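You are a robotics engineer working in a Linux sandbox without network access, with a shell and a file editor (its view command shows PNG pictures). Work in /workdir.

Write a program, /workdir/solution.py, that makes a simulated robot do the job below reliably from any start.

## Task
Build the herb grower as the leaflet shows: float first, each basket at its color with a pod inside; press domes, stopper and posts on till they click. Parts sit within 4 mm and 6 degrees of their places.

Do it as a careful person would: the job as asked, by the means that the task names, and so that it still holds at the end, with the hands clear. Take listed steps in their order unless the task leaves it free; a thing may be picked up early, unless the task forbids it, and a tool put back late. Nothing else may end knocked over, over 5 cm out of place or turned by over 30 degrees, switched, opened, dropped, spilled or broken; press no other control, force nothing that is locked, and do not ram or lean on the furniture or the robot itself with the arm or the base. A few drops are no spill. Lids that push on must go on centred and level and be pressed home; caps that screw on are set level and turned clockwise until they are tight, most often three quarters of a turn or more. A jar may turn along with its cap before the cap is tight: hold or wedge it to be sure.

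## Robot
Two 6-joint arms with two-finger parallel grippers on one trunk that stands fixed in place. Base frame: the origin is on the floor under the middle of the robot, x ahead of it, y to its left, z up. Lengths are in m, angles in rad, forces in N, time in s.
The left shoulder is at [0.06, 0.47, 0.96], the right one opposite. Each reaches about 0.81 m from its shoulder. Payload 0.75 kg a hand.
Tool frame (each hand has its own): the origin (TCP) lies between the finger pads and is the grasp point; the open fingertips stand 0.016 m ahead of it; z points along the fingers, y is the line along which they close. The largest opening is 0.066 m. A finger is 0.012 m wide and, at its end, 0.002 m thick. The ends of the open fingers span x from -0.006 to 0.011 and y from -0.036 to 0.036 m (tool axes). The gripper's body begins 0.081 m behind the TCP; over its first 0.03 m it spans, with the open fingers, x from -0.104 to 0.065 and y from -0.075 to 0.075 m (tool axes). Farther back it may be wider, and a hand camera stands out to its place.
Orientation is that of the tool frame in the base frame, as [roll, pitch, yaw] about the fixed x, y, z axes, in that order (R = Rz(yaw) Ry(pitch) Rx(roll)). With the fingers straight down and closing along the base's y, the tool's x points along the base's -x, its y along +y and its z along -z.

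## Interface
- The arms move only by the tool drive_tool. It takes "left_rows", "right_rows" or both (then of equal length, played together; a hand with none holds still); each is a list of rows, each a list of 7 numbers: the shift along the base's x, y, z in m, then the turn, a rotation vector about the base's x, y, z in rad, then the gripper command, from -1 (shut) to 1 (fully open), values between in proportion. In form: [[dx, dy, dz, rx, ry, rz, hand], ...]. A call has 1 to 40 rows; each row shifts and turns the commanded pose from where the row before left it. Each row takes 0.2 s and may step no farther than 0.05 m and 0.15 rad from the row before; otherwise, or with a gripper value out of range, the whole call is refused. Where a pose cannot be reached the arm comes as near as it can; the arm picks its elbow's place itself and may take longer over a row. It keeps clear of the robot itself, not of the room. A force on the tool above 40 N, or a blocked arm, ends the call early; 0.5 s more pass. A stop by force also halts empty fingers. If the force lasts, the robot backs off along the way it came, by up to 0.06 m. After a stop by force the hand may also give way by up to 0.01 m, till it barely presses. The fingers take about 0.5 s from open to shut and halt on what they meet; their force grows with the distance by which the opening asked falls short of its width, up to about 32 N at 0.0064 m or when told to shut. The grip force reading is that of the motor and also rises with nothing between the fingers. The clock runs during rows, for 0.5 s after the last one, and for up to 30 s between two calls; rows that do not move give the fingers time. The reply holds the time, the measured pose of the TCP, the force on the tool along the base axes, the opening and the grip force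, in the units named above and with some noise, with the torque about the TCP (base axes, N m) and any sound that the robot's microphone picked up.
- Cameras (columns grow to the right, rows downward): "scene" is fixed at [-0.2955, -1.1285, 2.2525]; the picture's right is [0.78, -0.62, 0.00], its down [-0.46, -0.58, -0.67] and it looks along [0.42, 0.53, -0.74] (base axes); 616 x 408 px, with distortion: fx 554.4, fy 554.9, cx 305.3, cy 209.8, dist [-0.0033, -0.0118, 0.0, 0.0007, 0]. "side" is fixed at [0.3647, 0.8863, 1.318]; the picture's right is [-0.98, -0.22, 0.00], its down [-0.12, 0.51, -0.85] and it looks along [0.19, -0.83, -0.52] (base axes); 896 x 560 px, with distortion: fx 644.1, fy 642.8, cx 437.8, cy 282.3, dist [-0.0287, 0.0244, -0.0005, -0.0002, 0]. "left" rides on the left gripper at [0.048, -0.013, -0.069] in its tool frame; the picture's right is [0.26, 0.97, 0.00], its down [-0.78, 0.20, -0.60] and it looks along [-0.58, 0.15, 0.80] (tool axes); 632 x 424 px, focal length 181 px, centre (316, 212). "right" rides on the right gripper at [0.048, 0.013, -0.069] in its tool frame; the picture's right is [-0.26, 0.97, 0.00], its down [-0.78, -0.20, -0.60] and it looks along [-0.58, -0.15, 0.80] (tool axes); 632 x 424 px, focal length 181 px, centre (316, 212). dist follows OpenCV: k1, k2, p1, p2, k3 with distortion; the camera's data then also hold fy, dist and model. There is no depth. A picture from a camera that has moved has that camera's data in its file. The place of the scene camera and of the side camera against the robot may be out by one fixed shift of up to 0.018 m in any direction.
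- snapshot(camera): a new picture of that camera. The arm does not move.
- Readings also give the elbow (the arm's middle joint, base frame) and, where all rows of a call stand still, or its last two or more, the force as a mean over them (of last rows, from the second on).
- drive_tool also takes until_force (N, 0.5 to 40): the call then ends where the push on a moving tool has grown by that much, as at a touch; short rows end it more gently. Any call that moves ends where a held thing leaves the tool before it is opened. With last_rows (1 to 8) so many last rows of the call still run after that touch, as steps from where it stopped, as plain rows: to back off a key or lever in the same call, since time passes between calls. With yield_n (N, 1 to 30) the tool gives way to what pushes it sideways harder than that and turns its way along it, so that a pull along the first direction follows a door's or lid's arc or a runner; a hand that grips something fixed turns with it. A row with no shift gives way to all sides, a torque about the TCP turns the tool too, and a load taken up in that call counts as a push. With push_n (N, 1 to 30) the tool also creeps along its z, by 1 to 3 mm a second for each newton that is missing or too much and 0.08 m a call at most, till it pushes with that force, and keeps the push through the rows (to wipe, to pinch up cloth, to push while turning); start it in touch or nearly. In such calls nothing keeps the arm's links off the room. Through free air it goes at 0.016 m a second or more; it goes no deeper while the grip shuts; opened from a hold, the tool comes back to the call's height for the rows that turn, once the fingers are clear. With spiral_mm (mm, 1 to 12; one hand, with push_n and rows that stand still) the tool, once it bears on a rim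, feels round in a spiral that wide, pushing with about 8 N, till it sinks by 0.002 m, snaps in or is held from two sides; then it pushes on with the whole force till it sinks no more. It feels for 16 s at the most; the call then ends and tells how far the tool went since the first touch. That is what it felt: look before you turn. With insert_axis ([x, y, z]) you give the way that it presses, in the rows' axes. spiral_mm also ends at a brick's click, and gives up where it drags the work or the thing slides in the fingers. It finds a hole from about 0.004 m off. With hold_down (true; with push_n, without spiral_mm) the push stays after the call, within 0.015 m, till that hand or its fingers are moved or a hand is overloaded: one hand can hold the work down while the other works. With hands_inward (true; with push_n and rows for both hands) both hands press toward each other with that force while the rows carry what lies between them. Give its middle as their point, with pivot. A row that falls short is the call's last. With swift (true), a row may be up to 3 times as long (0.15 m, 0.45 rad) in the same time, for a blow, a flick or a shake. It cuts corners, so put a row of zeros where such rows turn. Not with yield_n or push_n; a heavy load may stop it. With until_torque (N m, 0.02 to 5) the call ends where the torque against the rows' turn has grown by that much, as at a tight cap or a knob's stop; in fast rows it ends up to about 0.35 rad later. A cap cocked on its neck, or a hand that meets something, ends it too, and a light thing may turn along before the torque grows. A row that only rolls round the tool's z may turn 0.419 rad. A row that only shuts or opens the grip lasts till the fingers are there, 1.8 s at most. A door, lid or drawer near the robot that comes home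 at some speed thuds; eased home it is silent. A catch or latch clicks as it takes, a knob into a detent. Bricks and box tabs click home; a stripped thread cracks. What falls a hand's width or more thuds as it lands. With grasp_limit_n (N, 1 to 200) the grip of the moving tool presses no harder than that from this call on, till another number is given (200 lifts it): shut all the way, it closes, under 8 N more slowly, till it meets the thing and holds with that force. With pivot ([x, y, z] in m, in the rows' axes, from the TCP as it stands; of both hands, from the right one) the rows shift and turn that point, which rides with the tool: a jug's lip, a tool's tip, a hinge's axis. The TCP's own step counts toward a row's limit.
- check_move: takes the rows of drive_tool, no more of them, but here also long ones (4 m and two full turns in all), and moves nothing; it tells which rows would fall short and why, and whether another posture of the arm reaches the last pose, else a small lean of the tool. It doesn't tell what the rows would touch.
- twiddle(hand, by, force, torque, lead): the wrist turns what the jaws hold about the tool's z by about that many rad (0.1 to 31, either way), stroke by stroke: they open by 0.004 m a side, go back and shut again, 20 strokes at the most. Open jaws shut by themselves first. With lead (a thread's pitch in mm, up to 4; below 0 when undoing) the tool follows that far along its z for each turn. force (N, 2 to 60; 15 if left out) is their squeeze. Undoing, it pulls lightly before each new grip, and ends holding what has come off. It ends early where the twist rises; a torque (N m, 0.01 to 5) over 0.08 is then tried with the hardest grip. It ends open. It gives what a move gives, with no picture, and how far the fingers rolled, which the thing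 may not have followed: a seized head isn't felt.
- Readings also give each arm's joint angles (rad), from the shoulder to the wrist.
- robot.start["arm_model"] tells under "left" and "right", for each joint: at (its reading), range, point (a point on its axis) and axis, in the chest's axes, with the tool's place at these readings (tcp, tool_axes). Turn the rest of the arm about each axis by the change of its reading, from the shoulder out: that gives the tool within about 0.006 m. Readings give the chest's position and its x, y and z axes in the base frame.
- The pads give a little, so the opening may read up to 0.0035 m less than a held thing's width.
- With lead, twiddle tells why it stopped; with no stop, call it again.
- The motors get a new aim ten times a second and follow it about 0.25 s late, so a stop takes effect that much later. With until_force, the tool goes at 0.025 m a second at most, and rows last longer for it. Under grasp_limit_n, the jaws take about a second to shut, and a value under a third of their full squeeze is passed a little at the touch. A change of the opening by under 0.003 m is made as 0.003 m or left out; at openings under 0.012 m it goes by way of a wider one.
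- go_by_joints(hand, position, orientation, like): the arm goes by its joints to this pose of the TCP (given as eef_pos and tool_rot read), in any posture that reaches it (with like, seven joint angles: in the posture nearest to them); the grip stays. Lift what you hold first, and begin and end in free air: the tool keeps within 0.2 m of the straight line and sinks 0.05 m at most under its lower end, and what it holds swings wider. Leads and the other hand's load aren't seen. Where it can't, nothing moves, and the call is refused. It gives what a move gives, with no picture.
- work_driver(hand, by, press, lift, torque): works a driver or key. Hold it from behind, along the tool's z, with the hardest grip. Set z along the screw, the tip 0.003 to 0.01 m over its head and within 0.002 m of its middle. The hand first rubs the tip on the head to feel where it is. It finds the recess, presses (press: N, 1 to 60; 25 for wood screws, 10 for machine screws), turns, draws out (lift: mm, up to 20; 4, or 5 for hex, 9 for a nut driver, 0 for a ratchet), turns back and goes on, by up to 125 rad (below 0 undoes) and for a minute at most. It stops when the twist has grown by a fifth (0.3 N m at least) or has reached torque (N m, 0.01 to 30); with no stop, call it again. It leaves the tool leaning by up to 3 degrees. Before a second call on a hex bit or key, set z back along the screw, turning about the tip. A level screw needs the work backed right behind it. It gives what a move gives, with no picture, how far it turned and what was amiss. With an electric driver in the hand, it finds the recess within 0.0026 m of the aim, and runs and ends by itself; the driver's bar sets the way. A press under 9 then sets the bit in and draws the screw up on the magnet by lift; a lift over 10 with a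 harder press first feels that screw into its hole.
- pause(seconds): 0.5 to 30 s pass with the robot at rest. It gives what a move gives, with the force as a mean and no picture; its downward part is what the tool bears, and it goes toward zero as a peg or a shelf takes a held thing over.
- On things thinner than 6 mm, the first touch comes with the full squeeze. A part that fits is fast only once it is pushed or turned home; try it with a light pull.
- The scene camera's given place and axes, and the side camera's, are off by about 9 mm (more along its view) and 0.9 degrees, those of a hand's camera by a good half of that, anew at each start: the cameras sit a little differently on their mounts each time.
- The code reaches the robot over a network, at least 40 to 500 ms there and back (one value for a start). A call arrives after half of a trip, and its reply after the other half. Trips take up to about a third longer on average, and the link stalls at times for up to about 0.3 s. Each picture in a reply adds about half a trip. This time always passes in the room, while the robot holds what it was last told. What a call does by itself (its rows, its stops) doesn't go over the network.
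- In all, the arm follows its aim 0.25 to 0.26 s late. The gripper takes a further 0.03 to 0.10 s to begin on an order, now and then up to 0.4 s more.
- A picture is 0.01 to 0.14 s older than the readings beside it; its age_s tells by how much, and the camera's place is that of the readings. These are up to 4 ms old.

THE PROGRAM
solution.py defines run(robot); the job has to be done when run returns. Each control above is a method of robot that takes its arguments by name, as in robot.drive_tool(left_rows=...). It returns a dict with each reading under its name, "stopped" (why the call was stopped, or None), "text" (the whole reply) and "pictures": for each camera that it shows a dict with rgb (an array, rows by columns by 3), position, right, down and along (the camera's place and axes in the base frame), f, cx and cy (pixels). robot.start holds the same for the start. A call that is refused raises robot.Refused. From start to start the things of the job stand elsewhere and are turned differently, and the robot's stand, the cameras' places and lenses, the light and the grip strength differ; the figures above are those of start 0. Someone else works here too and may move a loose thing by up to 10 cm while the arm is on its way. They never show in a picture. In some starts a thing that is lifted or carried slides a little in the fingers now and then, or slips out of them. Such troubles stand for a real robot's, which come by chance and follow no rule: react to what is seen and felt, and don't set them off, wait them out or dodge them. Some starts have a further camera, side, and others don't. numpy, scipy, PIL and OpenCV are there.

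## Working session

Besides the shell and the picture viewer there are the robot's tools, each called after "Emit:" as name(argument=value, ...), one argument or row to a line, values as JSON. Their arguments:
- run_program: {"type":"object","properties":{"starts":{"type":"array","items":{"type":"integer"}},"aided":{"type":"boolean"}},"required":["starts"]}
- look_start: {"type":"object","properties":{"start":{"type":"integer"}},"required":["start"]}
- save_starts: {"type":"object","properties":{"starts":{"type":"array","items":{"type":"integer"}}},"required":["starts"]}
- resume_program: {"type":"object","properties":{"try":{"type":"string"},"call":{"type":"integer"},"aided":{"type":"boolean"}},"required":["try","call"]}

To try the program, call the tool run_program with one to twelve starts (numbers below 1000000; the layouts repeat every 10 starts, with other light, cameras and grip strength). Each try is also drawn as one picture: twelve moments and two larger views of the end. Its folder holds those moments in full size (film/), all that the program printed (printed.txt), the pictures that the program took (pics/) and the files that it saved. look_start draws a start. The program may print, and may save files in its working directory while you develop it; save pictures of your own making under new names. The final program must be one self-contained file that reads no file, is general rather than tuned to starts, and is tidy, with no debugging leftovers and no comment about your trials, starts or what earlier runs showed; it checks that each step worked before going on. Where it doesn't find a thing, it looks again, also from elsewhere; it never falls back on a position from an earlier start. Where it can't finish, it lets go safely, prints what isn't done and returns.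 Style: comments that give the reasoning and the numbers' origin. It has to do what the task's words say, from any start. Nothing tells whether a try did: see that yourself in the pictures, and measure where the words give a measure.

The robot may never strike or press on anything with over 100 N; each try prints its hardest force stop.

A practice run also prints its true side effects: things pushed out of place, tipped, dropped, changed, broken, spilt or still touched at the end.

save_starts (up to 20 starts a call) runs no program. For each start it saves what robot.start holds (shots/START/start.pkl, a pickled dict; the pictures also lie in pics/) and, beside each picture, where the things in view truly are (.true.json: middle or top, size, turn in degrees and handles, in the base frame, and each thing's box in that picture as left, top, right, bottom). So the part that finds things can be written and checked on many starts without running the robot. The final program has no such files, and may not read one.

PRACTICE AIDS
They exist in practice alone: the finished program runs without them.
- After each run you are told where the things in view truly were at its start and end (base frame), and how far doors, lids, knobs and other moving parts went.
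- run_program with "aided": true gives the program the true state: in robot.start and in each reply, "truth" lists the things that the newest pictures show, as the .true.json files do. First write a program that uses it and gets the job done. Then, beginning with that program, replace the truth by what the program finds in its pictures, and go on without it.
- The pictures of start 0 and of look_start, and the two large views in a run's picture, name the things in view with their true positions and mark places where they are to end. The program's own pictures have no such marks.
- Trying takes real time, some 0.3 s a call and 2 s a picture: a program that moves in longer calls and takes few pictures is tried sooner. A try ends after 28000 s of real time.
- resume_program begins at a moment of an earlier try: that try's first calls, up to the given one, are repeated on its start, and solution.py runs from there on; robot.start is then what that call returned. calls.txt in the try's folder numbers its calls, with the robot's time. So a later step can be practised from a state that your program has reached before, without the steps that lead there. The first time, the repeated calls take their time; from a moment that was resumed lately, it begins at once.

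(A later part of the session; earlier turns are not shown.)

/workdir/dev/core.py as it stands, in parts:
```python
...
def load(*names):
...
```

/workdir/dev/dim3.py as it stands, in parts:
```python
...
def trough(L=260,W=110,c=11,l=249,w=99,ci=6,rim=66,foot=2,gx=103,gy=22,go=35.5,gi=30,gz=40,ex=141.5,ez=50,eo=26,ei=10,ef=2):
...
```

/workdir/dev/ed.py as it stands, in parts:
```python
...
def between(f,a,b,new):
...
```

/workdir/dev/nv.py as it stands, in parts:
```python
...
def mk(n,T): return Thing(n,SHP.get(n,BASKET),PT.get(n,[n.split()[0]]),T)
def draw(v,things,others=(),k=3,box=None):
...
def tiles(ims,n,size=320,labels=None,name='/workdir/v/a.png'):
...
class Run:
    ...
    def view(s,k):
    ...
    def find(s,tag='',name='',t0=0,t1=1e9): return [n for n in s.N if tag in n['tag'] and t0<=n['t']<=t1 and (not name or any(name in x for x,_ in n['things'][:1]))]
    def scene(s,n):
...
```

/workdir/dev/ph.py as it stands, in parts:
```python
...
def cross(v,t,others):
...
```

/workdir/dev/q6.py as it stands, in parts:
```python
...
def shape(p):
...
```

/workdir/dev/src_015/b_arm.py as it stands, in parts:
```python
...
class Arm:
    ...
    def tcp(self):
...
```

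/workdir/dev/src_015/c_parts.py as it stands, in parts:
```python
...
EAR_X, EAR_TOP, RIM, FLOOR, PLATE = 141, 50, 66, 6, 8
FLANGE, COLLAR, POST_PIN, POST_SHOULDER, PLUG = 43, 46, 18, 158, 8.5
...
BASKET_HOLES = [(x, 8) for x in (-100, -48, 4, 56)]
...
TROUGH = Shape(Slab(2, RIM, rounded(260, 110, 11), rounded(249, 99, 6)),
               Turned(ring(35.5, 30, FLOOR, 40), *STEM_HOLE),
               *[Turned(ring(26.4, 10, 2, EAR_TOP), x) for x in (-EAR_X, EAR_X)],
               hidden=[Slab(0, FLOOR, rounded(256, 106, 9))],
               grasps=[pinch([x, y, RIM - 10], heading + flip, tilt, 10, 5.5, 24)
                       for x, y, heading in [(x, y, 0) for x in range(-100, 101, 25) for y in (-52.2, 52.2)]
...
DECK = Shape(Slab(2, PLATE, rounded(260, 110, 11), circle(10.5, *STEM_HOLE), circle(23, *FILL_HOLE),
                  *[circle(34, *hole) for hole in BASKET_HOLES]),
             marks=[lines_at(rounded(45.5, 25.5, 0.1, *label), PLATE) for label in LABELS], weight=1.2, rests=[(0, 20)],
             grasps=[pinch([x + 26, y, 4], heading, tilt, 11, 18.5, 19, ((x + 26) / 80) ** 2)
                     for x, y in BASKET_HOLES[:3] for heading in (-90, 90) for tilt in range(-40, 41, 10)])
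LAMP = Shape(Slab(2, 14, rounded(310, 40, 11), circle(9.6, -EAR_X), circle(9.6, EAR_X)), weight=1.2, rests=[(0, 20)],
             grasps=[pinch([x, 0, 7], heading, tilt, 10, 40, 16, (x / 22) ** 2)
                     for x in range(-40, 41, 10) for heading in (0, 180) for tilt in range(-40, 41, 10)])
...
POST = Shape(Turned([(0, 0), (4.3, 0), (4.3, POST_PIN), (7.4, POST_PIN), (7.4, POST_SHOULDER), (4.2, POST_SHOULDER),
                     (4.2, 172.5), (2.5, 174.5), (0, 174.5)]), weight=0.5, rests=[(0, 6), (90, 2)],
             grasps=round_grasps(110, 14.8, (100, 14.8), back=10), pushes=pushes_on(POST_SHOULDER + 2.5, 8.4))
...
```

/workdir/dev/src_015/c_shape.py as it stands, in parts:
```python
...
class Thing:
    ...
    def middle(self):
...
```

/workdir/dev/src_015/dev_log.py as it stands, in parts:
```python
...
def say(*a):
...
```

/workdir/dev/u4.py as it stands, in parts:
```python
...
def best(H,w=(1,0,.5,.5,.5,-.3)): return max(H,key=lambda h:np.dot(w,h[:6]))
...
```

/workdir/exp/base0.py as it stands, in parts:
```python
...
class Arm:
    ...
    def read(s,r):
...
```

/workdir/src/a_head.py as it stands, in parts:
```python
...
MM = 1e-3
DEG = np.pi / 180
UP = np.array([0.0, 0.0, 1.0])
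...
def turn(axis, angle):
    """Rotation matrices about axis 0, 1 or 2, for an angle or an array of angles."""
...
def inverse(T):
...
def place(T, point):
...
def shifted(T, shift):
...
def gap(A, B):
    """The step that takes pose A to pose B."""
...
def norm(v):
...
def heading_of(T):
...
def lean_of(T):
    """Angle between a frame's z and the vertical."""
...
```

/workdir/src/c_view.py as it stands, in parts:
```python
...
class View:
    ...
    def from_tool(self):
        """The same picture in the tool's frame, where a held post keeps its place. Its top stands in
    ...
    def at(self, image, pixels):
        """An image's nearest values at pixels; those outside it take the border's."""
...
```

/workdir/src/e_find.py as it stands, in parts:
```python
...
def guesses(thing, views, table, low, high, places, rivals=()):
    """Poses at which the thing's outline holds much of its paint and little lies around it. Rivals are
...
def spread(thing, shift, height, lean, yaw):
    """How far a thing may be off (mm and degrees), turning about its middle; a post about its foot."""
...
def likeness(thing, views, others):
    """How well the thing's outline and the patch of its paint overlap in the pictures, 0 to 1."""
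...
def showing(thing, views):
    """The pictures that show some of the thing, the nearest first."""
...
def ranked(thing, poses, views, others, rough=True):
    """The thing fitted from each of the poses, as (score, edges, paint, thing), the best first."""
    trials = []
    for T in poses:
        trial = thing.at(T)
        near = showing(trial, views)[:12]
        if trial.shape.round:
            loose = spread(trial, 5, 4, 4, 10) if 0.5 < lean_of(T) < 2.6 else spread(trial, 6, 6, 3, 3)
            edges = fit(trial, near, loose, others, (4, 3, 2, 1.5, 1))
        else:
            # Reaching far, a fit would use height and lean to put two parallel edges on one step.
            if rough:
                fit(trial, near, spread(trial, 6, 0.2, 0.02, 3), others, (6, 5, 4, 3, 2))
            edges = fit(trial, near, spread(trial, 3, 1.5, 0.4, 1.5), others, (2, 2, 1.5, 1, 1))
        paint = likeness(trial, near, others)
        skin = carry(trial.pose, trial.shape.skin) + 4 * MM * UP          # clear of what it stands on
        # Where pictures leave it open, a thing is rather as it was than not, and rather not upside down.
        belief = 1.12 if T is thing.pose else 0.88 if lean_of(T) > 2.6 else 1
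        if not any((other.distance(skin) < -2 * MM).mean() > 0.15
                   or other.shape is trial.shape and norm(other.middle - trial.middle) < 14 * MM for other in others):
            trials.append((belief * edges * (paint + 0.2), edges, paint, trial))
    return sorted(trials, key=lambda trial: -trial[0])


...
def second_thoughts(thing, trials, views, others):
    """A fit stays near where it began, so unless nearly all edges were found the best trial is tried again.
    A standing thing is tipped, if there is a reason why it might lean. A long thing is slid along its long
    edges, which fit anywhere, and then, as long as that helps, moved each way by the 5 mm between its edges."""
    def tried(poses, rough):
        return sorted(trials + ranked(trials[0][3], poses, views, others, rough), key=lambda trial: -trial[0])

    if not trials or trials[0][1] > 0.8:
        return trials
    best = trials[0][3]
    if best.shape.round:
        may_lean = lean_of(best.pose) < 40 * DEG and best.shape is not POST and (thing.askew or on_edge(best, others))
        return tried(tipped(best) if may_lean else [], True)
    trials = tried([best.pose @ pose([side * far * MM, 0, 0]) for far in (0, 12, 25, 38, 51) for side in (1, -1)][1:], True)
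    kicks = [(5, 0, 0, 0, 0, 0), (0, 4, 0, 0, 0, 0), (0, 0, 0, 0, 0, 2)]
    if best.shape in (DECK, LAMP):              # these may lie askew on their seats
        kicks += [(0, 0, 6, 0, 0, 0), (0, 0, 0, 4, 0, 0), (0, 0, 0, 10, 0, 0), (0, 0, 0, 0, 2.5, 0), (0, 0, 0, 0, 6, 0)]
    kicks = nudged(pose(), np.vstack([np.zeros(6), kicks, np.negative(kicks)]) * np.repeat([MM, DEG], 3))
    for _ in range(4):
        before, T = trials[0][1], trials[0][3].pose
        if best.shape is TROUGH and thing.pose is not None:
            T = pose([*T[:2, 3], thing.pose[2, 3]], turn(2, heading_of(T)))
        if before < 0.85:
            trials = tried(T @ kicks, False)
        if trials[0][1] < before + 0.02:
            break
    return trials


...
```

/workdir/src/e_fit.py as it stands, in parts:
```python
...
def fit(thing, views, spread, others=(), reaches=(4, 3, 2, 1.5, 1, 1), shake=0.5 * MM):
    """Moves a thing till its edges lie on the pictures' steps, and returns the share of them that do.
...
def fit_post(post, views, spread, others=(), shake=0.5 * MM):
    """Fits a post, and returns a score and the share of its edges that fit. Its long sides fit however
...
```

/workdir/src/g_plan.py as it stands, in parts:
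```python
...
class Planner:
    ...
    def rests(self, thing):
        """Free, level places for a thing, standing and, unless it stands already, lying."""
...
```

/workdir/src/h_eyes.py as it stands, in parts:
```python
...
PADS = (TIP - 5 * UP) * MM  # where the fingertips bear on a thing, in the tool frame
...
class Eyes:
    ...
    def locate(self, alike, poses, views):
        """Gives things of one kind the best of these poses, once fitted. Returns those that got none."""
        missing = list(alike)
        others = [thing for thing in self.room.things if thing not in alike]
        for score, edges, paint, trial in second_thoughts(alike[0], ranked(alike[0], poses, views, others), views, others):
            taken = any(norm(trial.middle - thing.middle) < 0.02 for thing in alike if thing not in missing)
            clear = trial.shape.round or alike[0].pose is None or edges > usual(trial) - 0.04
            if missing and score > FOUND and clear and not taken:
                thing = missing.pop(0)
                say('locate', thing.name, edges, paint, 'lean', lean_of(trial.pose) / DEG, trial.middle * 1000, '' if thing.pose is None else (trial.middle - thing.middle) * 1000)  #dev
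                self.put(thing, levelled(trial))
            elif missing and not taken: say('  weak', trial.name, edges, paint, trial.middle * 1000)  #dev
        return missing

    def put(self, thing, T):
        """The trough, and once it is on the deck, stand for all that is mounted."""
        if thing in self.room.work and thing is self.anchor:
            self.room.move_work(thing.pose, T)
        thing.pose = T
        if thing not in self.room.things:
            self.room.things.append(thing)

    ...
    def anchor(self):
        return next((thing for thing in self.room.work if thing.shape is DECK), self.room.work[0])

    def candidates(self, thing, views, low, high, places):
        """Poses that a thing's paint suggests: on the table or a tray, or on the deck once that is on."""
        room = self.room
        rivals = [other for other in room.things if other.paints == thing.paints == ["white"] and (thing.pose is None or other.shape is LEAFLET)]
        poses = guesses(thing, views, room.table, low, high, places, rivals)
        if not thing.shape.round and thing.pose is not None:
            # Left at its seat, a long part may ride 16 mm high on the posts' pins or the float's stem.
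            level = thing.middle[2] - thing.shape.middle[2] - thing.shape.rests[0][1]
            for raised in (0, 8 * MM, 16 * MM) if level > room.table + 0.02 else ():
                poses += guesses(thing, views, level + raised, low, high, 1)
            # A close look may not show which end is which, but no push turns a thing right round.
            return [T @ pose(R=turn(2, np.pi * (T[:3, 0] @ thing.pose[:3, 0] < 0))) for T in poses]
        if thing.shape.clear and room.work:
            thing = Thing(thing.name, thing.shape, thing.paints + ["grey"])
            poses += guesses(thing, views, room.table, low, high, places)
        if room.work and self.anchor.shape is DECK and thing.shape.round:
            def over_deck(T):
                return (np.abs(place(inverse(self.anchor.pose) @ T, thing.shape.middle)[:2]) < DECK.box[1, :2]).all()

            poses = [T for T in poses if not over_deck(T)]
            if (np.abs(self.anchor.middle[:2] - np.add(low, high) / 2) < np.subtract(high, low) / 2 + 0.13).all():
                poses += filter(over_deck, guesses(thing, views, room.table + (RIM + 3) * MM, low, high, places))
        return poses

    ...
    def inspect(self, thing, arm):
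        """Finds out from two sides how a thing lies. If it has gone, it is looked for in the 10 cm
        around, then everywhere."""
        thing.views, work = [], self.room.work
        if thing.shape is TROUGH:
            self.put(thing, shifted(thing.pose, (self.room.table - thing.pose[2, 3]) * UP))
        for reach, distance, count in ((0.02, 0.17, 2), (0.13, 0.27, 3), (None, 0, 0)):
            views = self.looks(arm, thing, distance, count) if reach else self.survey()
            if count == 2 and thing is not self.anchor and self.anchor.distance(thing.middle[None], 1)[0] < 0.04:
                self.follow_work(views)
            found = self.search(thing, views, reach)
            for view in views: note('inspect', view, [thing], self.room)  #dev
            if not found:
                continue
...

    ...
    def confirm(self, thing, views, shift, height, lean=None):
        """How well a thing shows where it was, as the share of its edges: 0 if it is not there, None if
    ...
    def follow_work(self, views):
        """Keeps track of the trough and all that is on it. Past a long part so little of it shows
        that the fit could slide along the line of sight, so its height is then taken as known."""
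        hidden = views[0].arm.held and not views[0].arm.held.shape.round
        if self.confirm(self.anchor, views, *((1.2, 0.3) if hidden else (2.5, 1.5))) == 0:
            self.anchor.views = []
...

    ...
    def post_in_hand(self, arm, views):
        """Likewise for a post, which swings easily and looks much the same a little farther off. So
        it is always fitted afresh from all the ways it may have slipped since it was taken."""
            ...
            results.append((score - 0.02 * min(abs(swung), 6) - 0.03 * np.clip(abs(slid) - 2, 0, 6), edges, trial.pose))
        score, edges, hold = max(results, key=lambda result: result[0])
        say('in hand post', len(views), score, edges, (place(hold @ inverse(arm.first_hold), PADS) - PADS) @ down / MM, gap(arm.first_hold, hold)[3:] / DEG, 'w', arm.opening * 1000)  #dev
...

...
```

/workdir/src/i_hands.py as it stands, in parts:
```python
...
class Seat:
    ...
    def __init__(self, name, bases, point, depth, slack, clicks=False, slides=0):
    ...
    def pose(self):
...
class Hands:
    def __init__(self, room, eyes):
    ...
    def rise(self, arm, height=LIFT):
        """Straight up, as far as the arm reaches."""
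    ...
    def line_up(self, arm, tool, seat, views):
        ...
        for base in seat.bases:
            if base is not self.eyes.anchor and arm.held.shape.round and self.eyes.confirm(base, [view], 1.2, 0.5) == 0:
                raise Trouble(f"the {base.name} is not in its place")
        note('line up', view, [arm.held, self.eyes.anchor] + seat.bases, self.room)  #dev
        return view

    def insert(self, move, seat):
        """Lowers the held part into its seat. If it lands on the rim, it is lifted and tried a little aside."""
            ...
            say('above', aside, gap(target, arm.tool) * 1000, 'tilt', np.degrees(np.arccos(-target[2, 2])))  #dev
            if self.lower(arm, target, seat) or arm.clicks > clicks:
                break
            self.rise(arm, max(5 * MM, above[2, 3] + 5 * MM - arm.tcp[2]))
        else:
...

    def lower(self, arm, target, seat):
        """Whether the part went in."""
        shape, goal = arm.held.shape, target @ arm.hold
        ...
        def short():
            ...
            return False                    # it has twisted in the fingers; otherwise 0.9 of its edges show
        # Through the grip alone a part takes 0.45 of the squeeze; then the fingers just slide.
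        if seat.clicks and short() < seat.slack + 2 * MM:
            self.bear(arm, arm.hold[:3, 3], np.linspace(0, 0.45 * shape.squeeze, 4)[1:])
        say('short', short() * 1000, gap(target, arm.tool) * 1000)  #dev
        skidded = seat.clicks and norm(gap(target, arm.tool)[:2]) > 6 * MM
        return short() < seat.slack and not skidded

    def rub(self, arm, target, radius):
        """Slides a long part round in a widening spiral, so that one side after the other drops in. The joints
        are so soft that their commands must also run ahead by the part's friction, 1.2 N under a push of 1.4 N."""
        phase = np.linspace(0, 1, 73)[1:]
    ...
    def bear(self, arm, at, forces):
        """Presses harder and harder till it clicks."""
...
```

```bash
cd /workdir/dev && cat > x8.py <<'EOF'
import re,glob,numpy as np
num=lambda s:[float(x) for x in re.findall(r'-?\d+\.?\d*',s)]
R=[]
for d in sorted(glob.glob('/workdir/runs/01[578]_start*')):
    L=open(d+'/out.txt').read().split('\n'); st=''
    for i,l in enumerate(L):
        if '=====' in l: st=l.split('===== ')[1]
        if ' confirm deck ' in l and 'hidden' not in l and st not in('deck',):
            v=num(l); nxt=[x for x in L[i+1:i+6] if '[' in x[:12] and ']' in x[:14]]
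            R.append((d[-7:],v[0],st,v[1],np.linalg.norm(v[3:6]),v[5],nxt[0].split('] ')[1] if nxt else ''))
for tag in('line up','measure','push','inspect'):
    S=[r for r in R if r[6]==tag]; e=np.array([r[3] for r in S]); s=np.array([r[4] for r in S])
    print(tag,len(S))
    for lo,hi in((0,.5),(.5,.6),(.6,.7),(.7,.8),(.8,1.1)):
        k=(e>=lo)&(e<hi)
        if k.any(): print('  ',lo,hi,k.sum(),'shift pct',np.percentile(s[k],[50,90,100]).round(1))
print([(r[0],int(r[1]),r[2][:10],r[3],round(float(r[4]),1)) for r in R if r[3]<.72 and r[0][-3:] not in('323','324')])
EOF
python x8.py; cat > x9.py <<'EOF'
from nv import *
r=Run('018_start323'); A=r.find('held','dome',1530,1600)[1:2]+r.find('line up','',1560,1700)[:5]
ims=[]
for n in A:
    v,T,O=r.scene(n); D=[t for t in T+O if t.shape is DECK]; ims.append(draw(v,D,T+O,k=2))
tiles(ims,2,700,[str(int(n['t'])) for n in A])
EOF
python x9.py
```

```text
line up 669
   0.5 0.6 5 shift pct [3.9 5.3 5.5]
   0.6 0.7 11 shift pct [2.5 4.2 4.2]
   0.7 0.8 21 shift pct [1.1 2.3 4.7]
   0.8 1.1 632 shift pct [0.7 1.5 3.4]
measure 399
   0.6 0.7 1 shift pct [2.4 2.4 2.4]
   0.7 0.8 2 shift pct [2.3 3.2 3.4]
   0.8 1.1 396 shift pct [0.6 1.5 3.2]
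push 12
   0.5 0.6 3 shift pct [2.5 3.1 3.2]
   0.6 0.7 2 shift pct [3.  4.9 5.3]
   0.7 0.8 1 shift pct [0.5 0.5 0.5]
   0.8 1.1 6 shift pct [0.9 1.1 1.2]
inspect 15
   0.5 0.6 2 shift pct [2.6 2.7 2.7]
   0.7 0.8 1 shift pct [0.4 0.4 0.4]
   0.8 1.1 12 shift pct [0.8 3.2 4. ]
[('start89', 653, 'purple bas', 0.46, 2.7), ('start89', 674, 'purple bas', 0.52, 2.3), ('start89', 926, 'green bask', 0.66, 2.5), ('start89', 3159, 'dome on th', 0.6, 1.7), ('start89', 3175, 'dome on th', 0.55, 5.5), ('start89', 3429, 'stopper', 0.69, 1.6), ('start89', 3443, 'stopper', 0.69, 2.0), ('start89', 3457, 'stopper', 0.55, 4.9), ('start89', 3468, 'stopper', 0.65, 4.2), ('start89', 3483, 'stopper', 0.55, 3.9), ('start89', 3494, 'stopper', 0.63, 3.2), ('start90', 2196, 'post', 0.67, 0.6), ('tart319', 1933, 'dome on th', 0.49, 1.3), ('tart321', 2280, 'dome on th', 0.67, 3.2), ('tart322', 1133, 'dome on th', 0.69, 5.3), ('tart322', 1154, 'dome on th', 0.58, 2.7), ('tart322', 1159, 'dome on th', 0.52, 3.2), ('tart322', 1274, 'dome on th', 0.7, 1.5), ('tart322', 1296, 'dome on th', 0.51, 1.9), ('tart322', 1322, 'dome on th', 0.55, 2.5), ('tart322', 1328, 'dome on th', 0.67, 0.7)]
```

View /workdir/v/a.png

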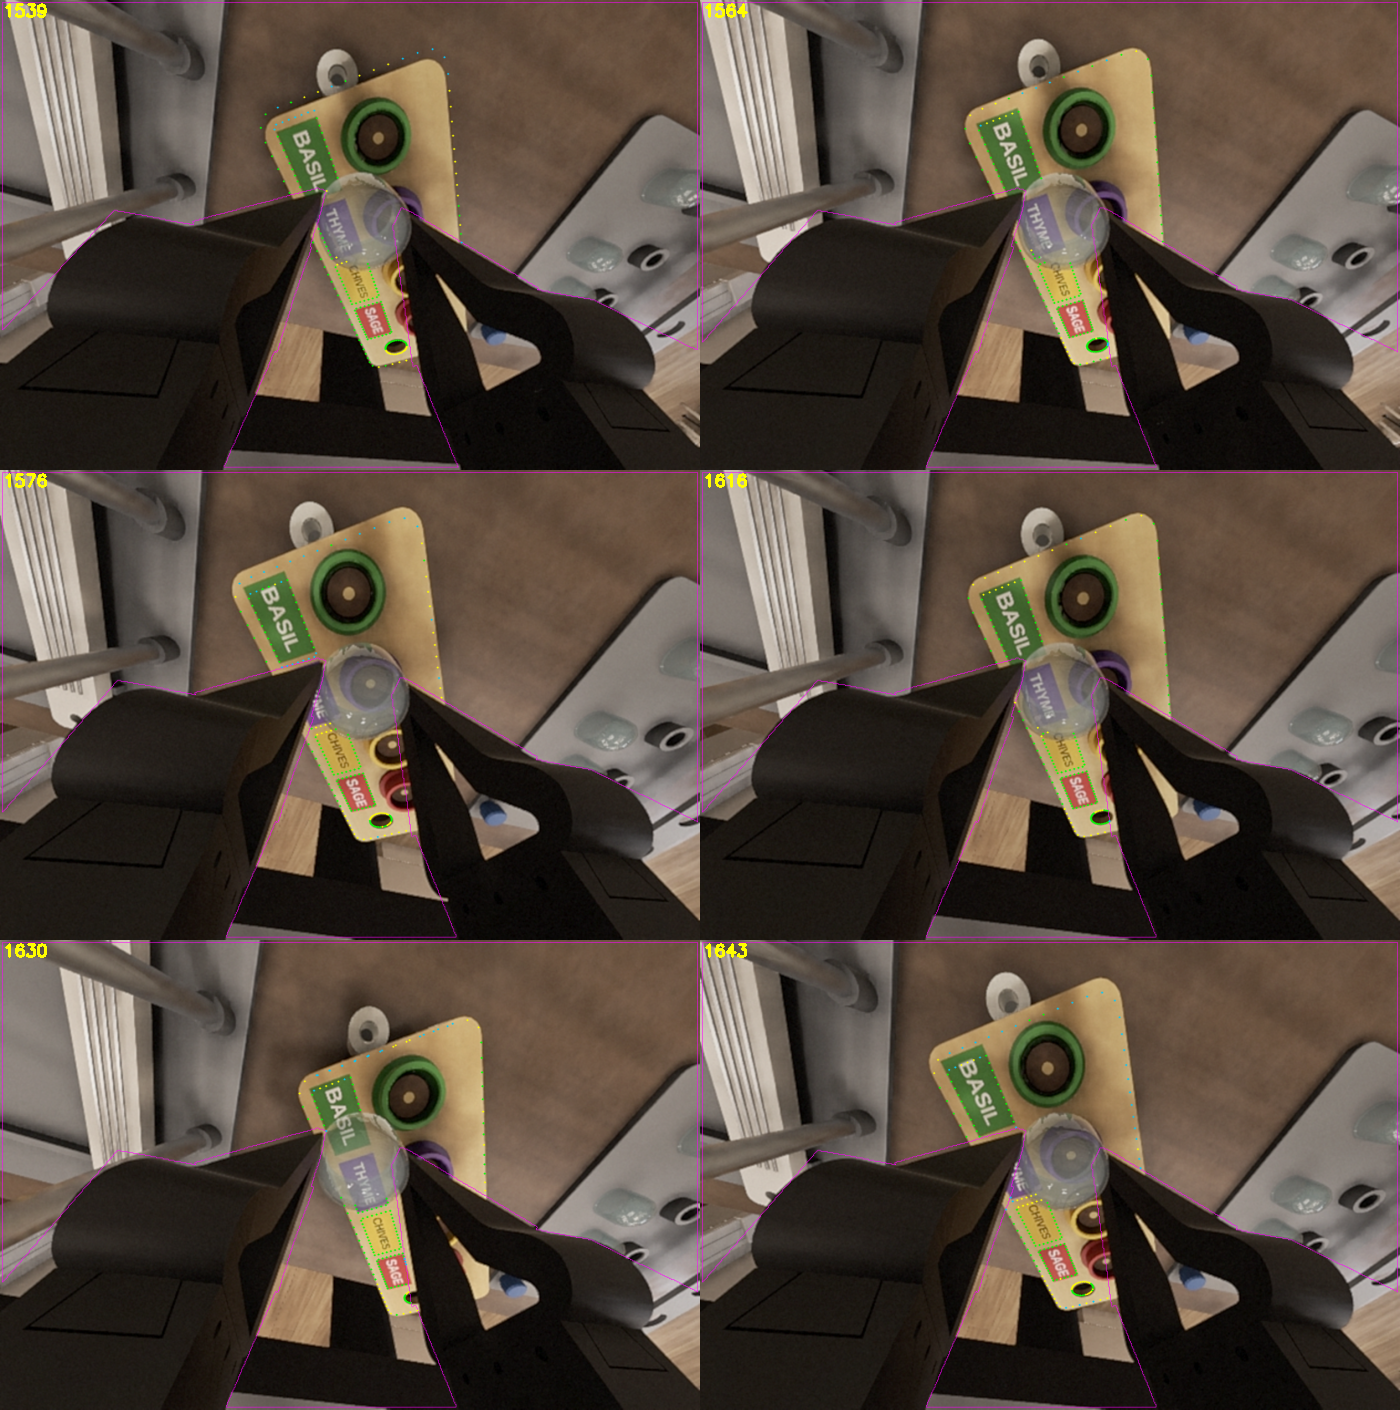

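```bash
cd /workdir/dev && cat > x10.py <<'EOF'
from nv import *
r=Run('018_start323'); n0=r.find('line up','',1560,1566)[0]; good=[t for t in r.scene(n0)[1] if t.shape is DECK][0].pose
for n in r.find('held','dome',1530,1710):
    v,T,O=r.scene(n); d0=[t for t in O if t.shape is DECK][0]; step=good@inverse(d0.pose)
    oth=T+[t if norm(t.middle-d0.middle)>.15 else t.at(step@t.pose) for t in O if t is not d0]
    out=[]
    for lean,re_ in((0,(4,3,2,1.5,1,1)),(0.5,(4,3,2,1.5,1,1)),(0,(2,1.5,1,1)),(0,())):
        t=d0.at(good); 
        e=fit(t,[v],spread(t,2.5,1.5,lean,1),oth,re_) if re_ else fit(t,[v],spread(t,.01,.01,0,0),oth,(1,))
        out.append(f"{e:.2f} {(gap(good,t.pose)[:3]*1000).round(1)} {lean_of(t.pose)/DEG:.1f}")
    print(int(n['t']),' | '.join(out))
n=r.find('held','dome',1575,1578)[0]; v,T,O=r.scene(n); d0=[t for t in O if t.shape is DECK][0]; t=d0.at(good); oth=T+[x for x in O if x is not d0]
ims=[draw(v,[t],oth,k=4,box=True)]
for re_ in((4,),(4,3),(4,3,2,1.5,1,1)):
    t=d0.at(good); fit(t,[v],spread(t,2.5,1.5,0,1),oth,re_); print(gap(good,t.pose)[:3]*1000); ims.append(draw(v,[t],oth,k=4,box=True))
tiles(ims[:2],2,900)
EOF
python x10.py
```

```text
1536 0.79 [-0.4 -0.2 -0.4] 0.0 | 0.94 [0.7 0.7 0.5] 0.3 | 0.79 [-0.4 -0.2 -0.4] 0.0 | 0.81 [-0.  0. -0.] 0.0
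1539 0.81 [-0.3  0.1 -0.3] 0.0 | 0.95 [0.6 0.7 0.3] 0.3 | 0.81 [-0.3  0.1 -0.3] 0.0 | 0.81 [-0.  0. -0.] 0.0
1543 0.82 [-0.1 -0.  -0.2] 0.0 | 0.93 [0.8 0.7 0.5] 0.3 | 0.82 [-0.1 -0.  -0.2] 0.0 | 0.80 [-0.  0. -0.] 0.0
1564 0.79 [-0.4 -0.2 -0.4] 0.0 | 0.92 [0.8 0.6 0.4] 0.3 | 0.79 [-0.4 -0.2 -0.4] 0.0 | 0.80 [-0.  0. -0.] 0.0
1576 0.60 [-1.8 -0.7 -2.2] 0.0 | 0.94 [0.9 0.6 0.3] 0.4 | 0.58 [-1.9 -0.8 -2.3] 0.0 | 0.79 [ 0. -0. -0.] 0.0
1589 0.62 [-1.9 -0.8 -1.7] 0.0 | 0.84 [-0.   0.1 -0.4] 0.3 | 0.62 [-1.7 -0.7 -1.6] 0.0 | 0.77 [ 0. -0. -0.] 0.0
1593 0.76 [ 0.1  0.  -1. ] 0.0 | 0.89 [ 0.6  0.5 -0.4] 0.4 | 0.76 [ 0.2  0.1 -1. ] 0.0 | 0.75 [ 0.  0. -0.] 0.0
1616 0.81 [ 0.2 -0.1 -0.2] 0.0 | 0.89 [0.7 0.3 0.1] 0.2 | 0.81 [ 0.2 -0.1 -0.2] 0.0 | 0.82 [ 0. -0. -0.] 0.0
1630 0.69 [-0.4 -0.3 -0.9] 0.0 | 0.78 [ 0.1  0.1 -0.4] 0.2 | 0.67 [-0.3 -0.2 -0.9] 0.0 | 0.71 [ 0.  0. -0.] 0.0
1643 0.60 [-2.6 -0.9 -2.6] 0.0 | 0.94 [0.7 0.8 0.4] 0.4 | 0.62 [-2.8 -1.  -2.7] 0.0 | 0.76 [-0.  0. -0.] 0.0
1653 0.66 [-2.6 -0.8 -2.2] 0.0 | 0.80 [ 0.2  0.4 -0.4] 0.4 | 0.66 [-2.5 -0.8 -2.1] 0.0 | 0.77 [-0. -0. -0.] 0.0
1671 0.86 [ 0.1  0.3 -0.3] 0.0 | 0.92 [ 0.4  0.5 -0.2] 0.3 | 0.87 [ 0.1  0.3 -0.3] 0.0 | 0.79 [ 0.  0. -0.] 0.0
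1675 0.86 [ 0.1  0.3 -0.2] 0.0 | 0.92 [0.6 0.6 0. ] 0.3 | 0.86 [ 0.1  0.3 -0.2] 0.0 | 0.77 [ 0.  0. -0.] 0.0
1696 0.89 [ 0.   0.4 -0.3] 0.0 | 0.92 [0.5 0.6 0.1] 0.3 | 0.88 [ 0.   0.4 -0.3] 0.0 | 0.81 [0. 0. 0.] 0.0
[-0.   0.1 -0.6]
[-0.1  0.1 -0.8]
[-1.8 -0.7 -2.2]
```

View /workdir/v/a.png

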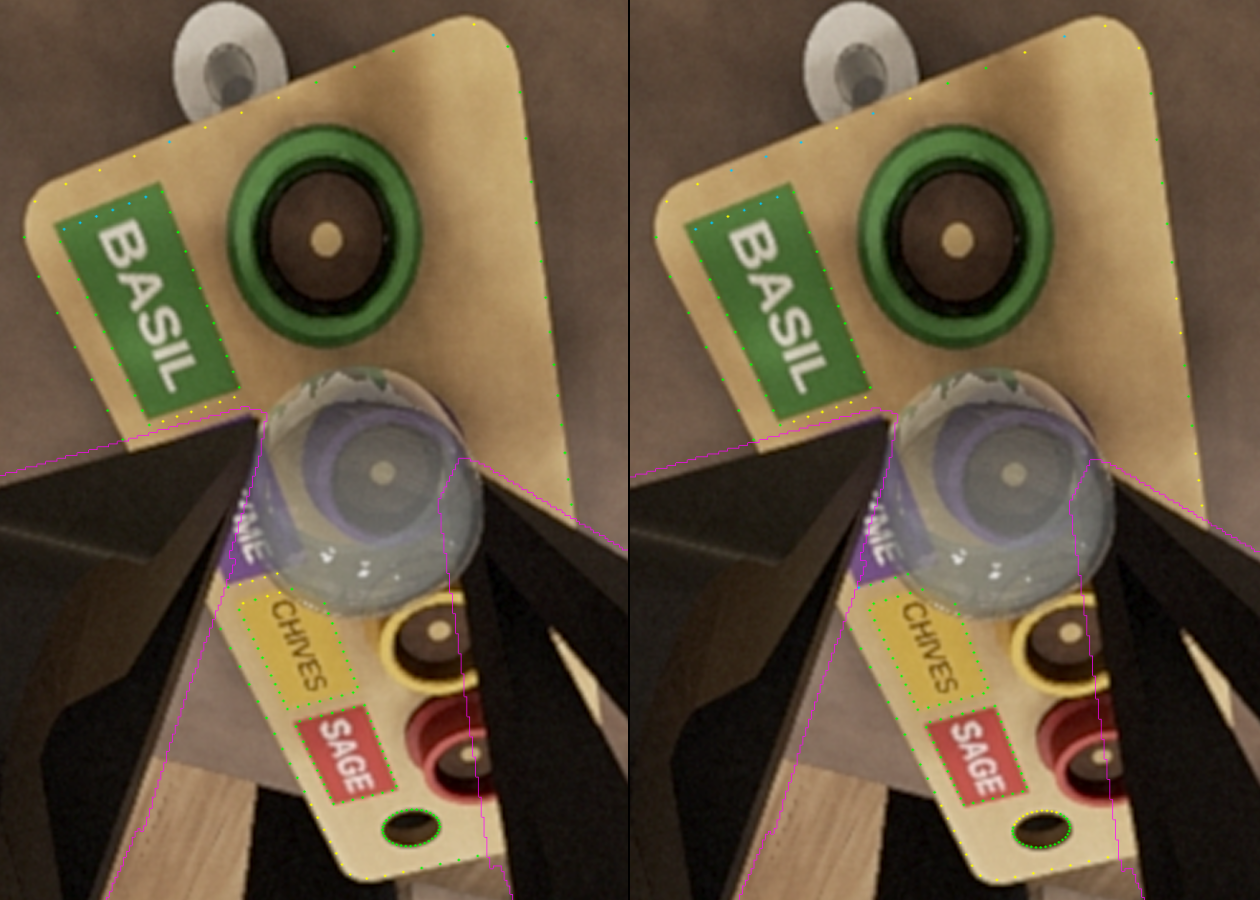

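```bash
cd /workdir/dev && cat > x11.py <<'EOF'
from nv import *
import glob
R=[]
for d in sorted(glob.glob('/workdir/runs/018_start*'))[int(sys.argv[1])::2]:
    r=Run(d); N=r.N
    for i,n in enumerate(N):
        if n['tag']!='line up' or N[i-1]['tag']!='held' or n['things'][1][0]!='deck' or n['things'][0][0] not in('dome','pod'): continue
        v,T,O=r.scene(N[i-1]); d0=[t for t in O if t.shape is DECK][0]; oth=T+[t for t in O if t is not d0]
        b=mk(*n['things'][2]); out=[]
        b0=[t for t in O if t.name==b.name][0]; e0=fit(b,[v],spread(b,2,2,0,2),[t for t in oth if t is not b0]+[d0])
        for lean in(0,.3,.6):
            t=d0.at(d0.pose); e=fit(t,[v],spread(t,2.5,1.5,lean,1),oth)
            loc=place(inverse(t.pose),b.pose[:3,3])*1000; h=min(BASKET_HOLES,key=lambda h:abs(h[0]-loc[0]))
            out.append([e,*(loc-[*h,PLATE-FLANGE]),lean_of(t.pose)/DEG])
        R.append(out)
R=np.array(R); np.save(f'/tmp/x11_{sys.argv[1]}.npy',R)
EOF
(python x11.py 0 & python x11.py 1; wait); python -c "
import numpy as np; np.set_printoptions(precision=2,suppress=True)
R=np.concatenate([np.load(f'/tmp/x11_{k}.npy') for k in(0,1)]); print(R.shape); print(R.mean(0)); print(R.std(0)); print(np.percentile(R[:,:,0],[1,5,50],axis=0)); print(np.percentile(np.abs(R[:,:,1:]),95,axis=0))"
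```

```text
(141, 3, 5)
[[ 0.9  -0.23  0.15  0.18  0.23]
 [ 0.91 -0.07  0.16  0.29  0.32]
 [ 0.91 -0.04  0.21  0.36  0.41]]
[[0.08 1.07 0.73 0.65 0.2 ]
 [0.06 0.93 0.77 0.85 0.19]
 [0.06 0.96 0.76 0.94 0.26]]
[[0.6  0.69 0.61]
 [0.74 0.78 0.8 ]
 [0.92 0.93 0.93]]
[[2.24 1.26 1.3  0.73]
 [1.82 1.35 1.76 0.67]
 [1.7  1.37 1.99 0.94]]
```

```bash
cd /workdir && sed -n 95,202p src/c_shape.py; cat dev/ed.py; cat build.sh
```

```text
        self.box = np.array([[*outlines[0].min(0), foot], [*outlines[0].max(0), top]])

    def distance(self, p):
        flat, high = self.section(p[..., 0], p[..., 1]), np.maximum(p[..., 2] - self.top, self.foot - p[..., 2])
        return np.hypot(np.maximum(flat, 0), np.maximum(high, 0)) + np.minimum(np.maximum(flat, high), 0)

    def limbs(self, eye):
        return np.zeros((0, 6))


# A fingertip, from its outline in pictures (mm): its middle in the tool frame, and half its width.
TIP, TIP_REACH = np.array([2.4, 0, 16]), 3.4


class Grasp:
    """The tool's pose in a thing's frame, the thing's width there, how far the fingers open beforehand,
    and how much the planner shuns it."""

    def __init__(self, T, width, opening, cost=0.0):
        self.pose, self.width, self.opening, self.cost = T, width, opening, cost


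def pinch(point, heading, tilt, depth, width, play=11, cost=0.0):
    """A grasp whose fingertips go by a depth beyond a point of the thing."""
    R = tool_axes(heading * DEG, tilt * DEG)
    return Grasp(pose((point - R @ (TIP - depth * UP)) * MM, R), width * MM, (width + play) * MM, cost)


def round_grasps(low, width, *girths, back=60):
    """Grasps at all angles to a round thing's axis. From its top end the corners of the fingertips
    come down to the height low, tilted back by no more than back; at the edge of the reach they may also stop short.
    From its side or foot they take it at one of the girths, each a height and a diameter."""
    grasps = []
    for tilt, short in [(tilt, 0) for tilt in range(-back, 61, 10)] + [(35, 0), (45, 0), (45, 6), (50, 6), (55, 6)]:
        across, along = abs(np.sin(tilt * DEG)), np.cos(tilt * DEG)
        height = low + (6 * along + TIP_REACH) * across
        grasps.append(pinch([0, 0, height], 0, tilt, 6 * across - short, width, cost=short / 8))
    return grasps + [pinch([0, 0, height], 0, side * tilt, 5, diameter, cost=0.2)
                     for height, diameter in girths for tilt in range(75, 151, 15) for side in (1, -1)]


def pushes_on(height, width=0):
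    """Ways to press on a round thing at a height: the lower corner of the fingertips bears on its axis,
    or, with the fingers shut on a pin of that width, on the shoulder beside the pin."""
    return [Grasp(pose((height * UP - R @ (TIP + [np.clip(tilt / 3, -TIP_REACH, TIP_REACH), 0, 0])) * MM, R), width * MM, 3 * width * MM)
            for tilt in range(-40, 41, 5) for R in [tool_axes(0, tilt * DEG)]]


class Shape:
    """A part's solids and the lines printed on it. Its origin is the middle of its foot. rests lists
    the ways it may be found: by how many degrees it leans, and how high its support usually is."""

    def __init__(self, *solids, marks=(), hidden=(), clear=False, weight=0.1, rests=((0, 0),), grasps=(), pushes=(), squeeze=32):
        self.solids, self.clear, self.weight = solids + tuple(hidden), clear, weight
        self.grasps, self.pushes, self.squeeze = list(grasps), list(pushes), squeeze
        self.shown, self.rests = solids, [(lean * DEG, height * MM) for lean, height in rests]
        self.round = len(solids) == 1 and isinstance(solids[0], Turned)
        self.lines = np.vstack([solid.lines for solid in solids] + list(marks))
        corners = np.vstack([solid.box for solid in self.solids]) * MM
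        self.box = np.array([corners.min(0), corners.max(0)])
        self.middle, self.height = self.box.mean(0), self.box[1, 2]
        self.radius = norm(self.box[1] - self.middle)
        # Points all over it, some 8 mm apart, to tell what it would touch.
        points = np.vstack([self.lines[:, :3]] + [solid.limbs(np.array([*eye, 0]))[:, :3]
                                                   for solid in solids for eye in ((1, 0), (0, 1))])
        self.skin = points[np.unique(np.round(points / (8 * MM)), axis=0, return_index=True)[1]]

    def distance(self, points):
        return np.min([solid.distance(points) for solid in self.solids], axis=0)

    def edges(self, eye):
        return np.vstack([self.lines] + [solid.limbs(eye) for solid in self.shown])

    def resting(self, spot, lean=0.0, yaw=0.0):
        """Its pose with its middle over a spot of a level surface, leaning toward the yaw."""
        R = turn(2, yaw) @ turn(1, lean)
        lowest = (self.lines[:, :3] @ turn(1, lean)[2]).min() if lean else 0
        return pose(spot - R @ self.middle * [1, 1, 0] - lowest * UP, R)


class Thing:
    def __init__(self, name, shape, paints=(), T=None):
        self.name, self.shape, self.paints, self.pose = name, shape, paints, T
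        self.views = []         # close pictures of it where it is now
        self.clicked, self.presses = False, 0
        self.askew = False      # it may sit otherwise than believed, so it has to be set down and taken anew
        self.rested = False     # it has been set down on a level place
        self.doubts = 0         # how often a close look found it less clearly than usual

    def seen_by(self, arm):
        """The two arms disagree by a few millimetres, so each measures for itself what it handles."""
        return len(self.views) > 1 and self.views[0].arm is arm

    def at(self, T):
        return Thing(self.name, self.shape, self.paints, T)

    @property
    def middle(self):
        return place(self.pose, self.shape.middle)

    def distance(self, points, beyond=0.02):
        """Signed distances of points from the thing; for those farther off, just a bound."""
        local = (points - self.pose[:3, 3]) @ self.pose[:3, :3]
        distance = np.maximum(self.shape.box[0] - local, local - self.shape.box[1]).max(-1)
        near = distance < beyond
        if near.any():
            distance[near] = self.shape.distance(local[near])
        return distance
def sub(f,a,b,n=1):
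    f='/workdir/src/'+f+'.py'; s=open(f).read(); assert a in s,(f,a); open(f,'w').write(s.replace(a,b,n))
def between(f,a,b,new):
    f='/workdir/src/'+f+'.py'; s=open(f).read(); i=s.index(a); j=s.index(b,i+1) if b else len(s); open(f,'w').write(s[:i]+new+s[j:])
#!/bin/bash
# build.sh [extra exp files] : concatenates src/*.py into solution.py; FINAL=1 strips the dev parts
cd /workdir; : > solution.py
for n in a_head b_arm c_shape c_parts c_view d_calib e_fit e_find f_room g_plan h_eyes i_hands j_job; do cat src/$n.py >> solution.py; done
if [ -n "$FINAL" ]; then sed -i '/#dev$/d' solution.py; else cat src/dev_log.py >> solution.py; for n in "$@"; do cat exp/$n.py >> solution.py; done; fi
python -m py_compile solution.py && wc -l solution.py
```

```bash
cd /workdir && cp -r src dev/src_018 && python - <<'EOF'
import sys; sys.path.insert(0,'dev'); from ed import *
sub('c_shape','''    def __init__(self, name, shape, paints=(), T=None):
        self.name, self.shape, self.paints, self.pose = name, shape, paints, T
''','''    def __init__(self, name, shape, paints=(), T=None, riders=()):
        self.name, self.shape, self.paints, self.pose = name, shape, paints, T
        self.riders = riders    # what is mounted on it, with poses in its frame
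''')
sub('c_shape','return Thing(self.name, self.shape, self.paints, T)','return Thing(self.name, self.shape, self.paints, T, self.riders)')
sub('e_find','''        trial = thing.at(T)
        near = showing(trial, views)[:12]
''','''        trial, around = thing.at(T), others + [rider.at(T @ rider.pose) for rider in thing.riders]
        near = showing(trial, views)[:12]
''')
sub('e_find','edges = fit(trial, near, loose, others, (4, 3, 2, 1.5, 1))','edges = fit(trial, near, loose, around, (4, 3, 2, 1.5, 1))')
sub('e_find','spread(trial, 6, 0.2, 0.02, 3), others,','spread(trial, 6, 0.2, 0.02, 3), around,')
sub('e_find','spread(trial, 3, 1.5, 0.4, 1.5), others,','spread(trial, 3, 1.5, 0.4, 1.5), around,')
sub('e_find','paint = likeness(trial, near, others)','paint = likeness(trial, near, around)')
sub('e_find','''    if best.shape in (DECK, LAMP):              # these may lie askew on their seats
''','''    level = thing.pose is not None and (best.shape is TROUGH or thing.riders)
    if best.shape in (DECK, LAMP) and not level:            # left at their seats, these may lie askew
''')
sub('e_find','''        if best.shape is TROUGH and thing.pose is not None:
''','''        if level:
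''')
sub('h_eyes','''        missing = list(alike)
        others = [thing for thing in self.room.things if thing not in alike]
''','''        missing, work = list(alike), self.room.work if alike[0] is self.anchor else []
        alike[0].riders = [thing.at(inverse(alike[0].pose) @ thing.pose) for thing in work if thing not in alike]
        others = [thing for thing in self.room.things if thing not in alike + work]
''')
sub('h_eyes','''        """The trough, and once it is on the deck, stand for all that is mounted."""
        if thing in self.room.work and thing is self.anchor:
''','''        if thing is self.anchor:
''')
sub('h_eyes','''        return next((thing for thing in self.room.work if thing.shape is DECK), self.room.work[0])
''','''        """The trough, or once it is on the deck, stands for all that is mounted."""
        return next((thing for shape in (DECK, TROUGH) for thing in self.room.work if thing.shape is shape), None)
''')
between('h_eyes','''        poses = guesses(thing, views, room.table, low, high, places, rivals)
''','''        if thing.shape.clear and room.work:''','''        mounted = thing is self.anchor and thing.shape is DECK
        poses = guesses(thing, views, room.table + mounted * (RIM * MM - DECK.rests[0][1]), low, high, places, rivals)
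        if not thing.shape.round and thing.pose is not None:
            # Left at its seat, a long part may ride 16 mm high on the posts' pins or the float's stem.
            level = thing.middle[2] - thing.shape.middle[2] - thing.shape.rests[0][1]
            for raised in (0, 8 * MM, 16 * MM) if level > room.table + 0.02 and not mounted else ():
                poses += guesses(thing, views, level + raised, low, high, 1)
            # A close look may not show which end is which, but no push turns a thing right round.
            return [T @ pose(R=turn(2, np.pi * (T[:3, 0] @ thing.pose[:3, 0] < 0))) for T in poses]
''')
sub('h_eyes','''        if thing.shape is TROUGH:
            self.put(thing, shifted(thing.pose, (self.room.table - thing.pose[2, 3]) * UP))
''','''        if thing is self.anchor:
            self.put(thing, pose([*thing.pose[:2, 3], self.room.table + RIM * MM * (thing.shape is DECK)], turn(2, heading_of(thing.pose))))
''')
sub('h_eyes','''        that the fit could slide along the line of sight, so its height is then taken as known."""
''','''        that the fit could slide along the line of sight, so its height is then taken as known.
        Otherwise it may seem to lean by the third of a degree that the camera is off after calibration."""
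''')
sub('h_eyes','(1.2, 0.3) if hidden else (2.5, 1.5)','(1.2, 0.3, 0) if hidden else (2.5, 1.5, 0.3)')
between('h_eyes','''        """Likewise for a post, which swings easily''','''        score, edges, hold = max(results''','''        """Likewise for a post, which swings easily and looks much the same a little farther off. So it is
        always fitted afresh, from how it was taken and from all the ways it may have slipped since."""
        views, down, results = [view.from_tool() for view in views], -arm.first_hold[:3, 2], []
        for slide, swing, loose in [(0, 0, 0.3), *itertools.product(range(-4, 21, 4), range(-15, 16, 3), [1])]:
            trial = arm.held.at(shifted(pose(PADS, turn(1, swing * DEG)) @ pose(-PADS) @ arm.first_hold, slide * MM * down))
            S = np.c_[np.diag([1 * MM, 0.5 * MM, 1 * MM, 1 * DEG, 2 * loose * DEG, 1 * DEG]), np.r_[2.5 * loose * MM * down, 0, 0, 0]]
            S[:3, 3:6] = np.cross(S[3:, 3:6].T, trial.pose[:3, 3] - PADS).T
            score, edges = fit_post(trial, views, S, shake=0.15 * MM)
            slid = (place(trial.pose @ inverse(arm.first_hold), PADS) - PADS) @ down / MM
            swung = gap(arm.first_hold, trial.pose)[4] / DEG
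            # By chance a fit that is 2 mm or 1.5 degrees wrong scores up to 0.15 more; a real slip gains over 0.4.
            results.append((score + 0.25 / (1 + (slid / 2) ** 2 + (swung / 1.5) ** 2), edges, trial.pose))
''')
sub('i_hands','''            if base is not self.eyes.anchor and arm.held.shape.round and self.eyes.confirm(base, [view], 1.2, 0.5) == 0:
''','''            if base is not self.eyes.anchor and arm.held.shape.round and self.eyes.confirm(base, [view], 1.2, 0.5) == 0:
                self.eyes.anchor.views = []
''')
sub('i_hands','''            if self.lower(arm, target, seat) or arm.clicks > clicks:
                break
''','''            if self.lower(arm, target, seat) or arm.clicks > clicks or thing.shape is POST and self.stuck(arm):
                break
''')
sub('i_hands','''    def lower(self, arm, target, seat):
''','''    def stuck(self, arm):
        """Whether the held post is wedged in its seat. Lifting by 12 mm pulls with 8 N, too little to tip the trough."""
        low = arm.tcp[2]
        self.rise(arm, 12 * MM)
        say('stuck?', (arm.tcp[2] - low) * 1000)  #dev
        return arm.tcp[2] - low < 5 * MM

    def lower(self, arm, target, seat):
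''')
between('i_hands','''        # Through the grip alone a part takes 0.45''','''    def rub(''','''        # Through the grip alone a part takes 0.45 of the squeeze; then the fingers just slide.
        touch = short()
        if seat.clicks and touch < seat.slack + 2 * MM:
            self.bear(arm, arm.hold[:3, 3], np.linspace(0, 0.45 * shape.squeeze, 4)[1:])
        say('short', short() * 1000, gap(target, arm.tool) * 1000)  #dev
        # A cap that has missed lets the hand skid aside. A post leans with the hand, but beside its ear it meets nothing.
        missed = touch < -2 * MM if shape is POST else norm(gap(target, arm.tool)[:2]) > 6 * MM
        return short() < seat.slack and not (seat.clicks and missed)

''')
EOF
./build.sh; grep -n "room.work" src/*.py | cut -c1-170
```

```text
2544 solution.py
src/g_plan.py:187:            keep[keep] = self.room.distance(way, self.room.work, table=False).min(1) > 0.012 * share
src/h_eyes.py:63:        missing, work = list(alike), self.room.work if alike[0] is self.anchor else []
src/h_eyes.py:86:        return next((thing for shape in (DECK, TROUGH) for thing in self.room.work if thing.shape is shape), None)
src/h_eyes.py:101:        if thing.shape.clear and room.work:
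src/h_eyes.py:104:        if room.work and self.anchor.shape is DECK and thing.shape.round:
src/h_eyes.py:157:        thing.views, work = [], self.room.work
src/i_hands.py:303:            self.room.work.append(thing)
src/j_job.py:52:        room.table, room.work = np.mean([tray.pose[2, 3] for tray in self.trays]), [self.trough]
src/j_job.py:162:            self.room.work.append(thing)
src/j_job.py:191:            self.room.work.remove(thing)
src/j_job.py:198:                while thing not in self.room.work:
src/j_job.py:234:                seat, thing = min(((seat, thing) for seat, parts in stage for thing in parts if thing not in self.room.work),
```

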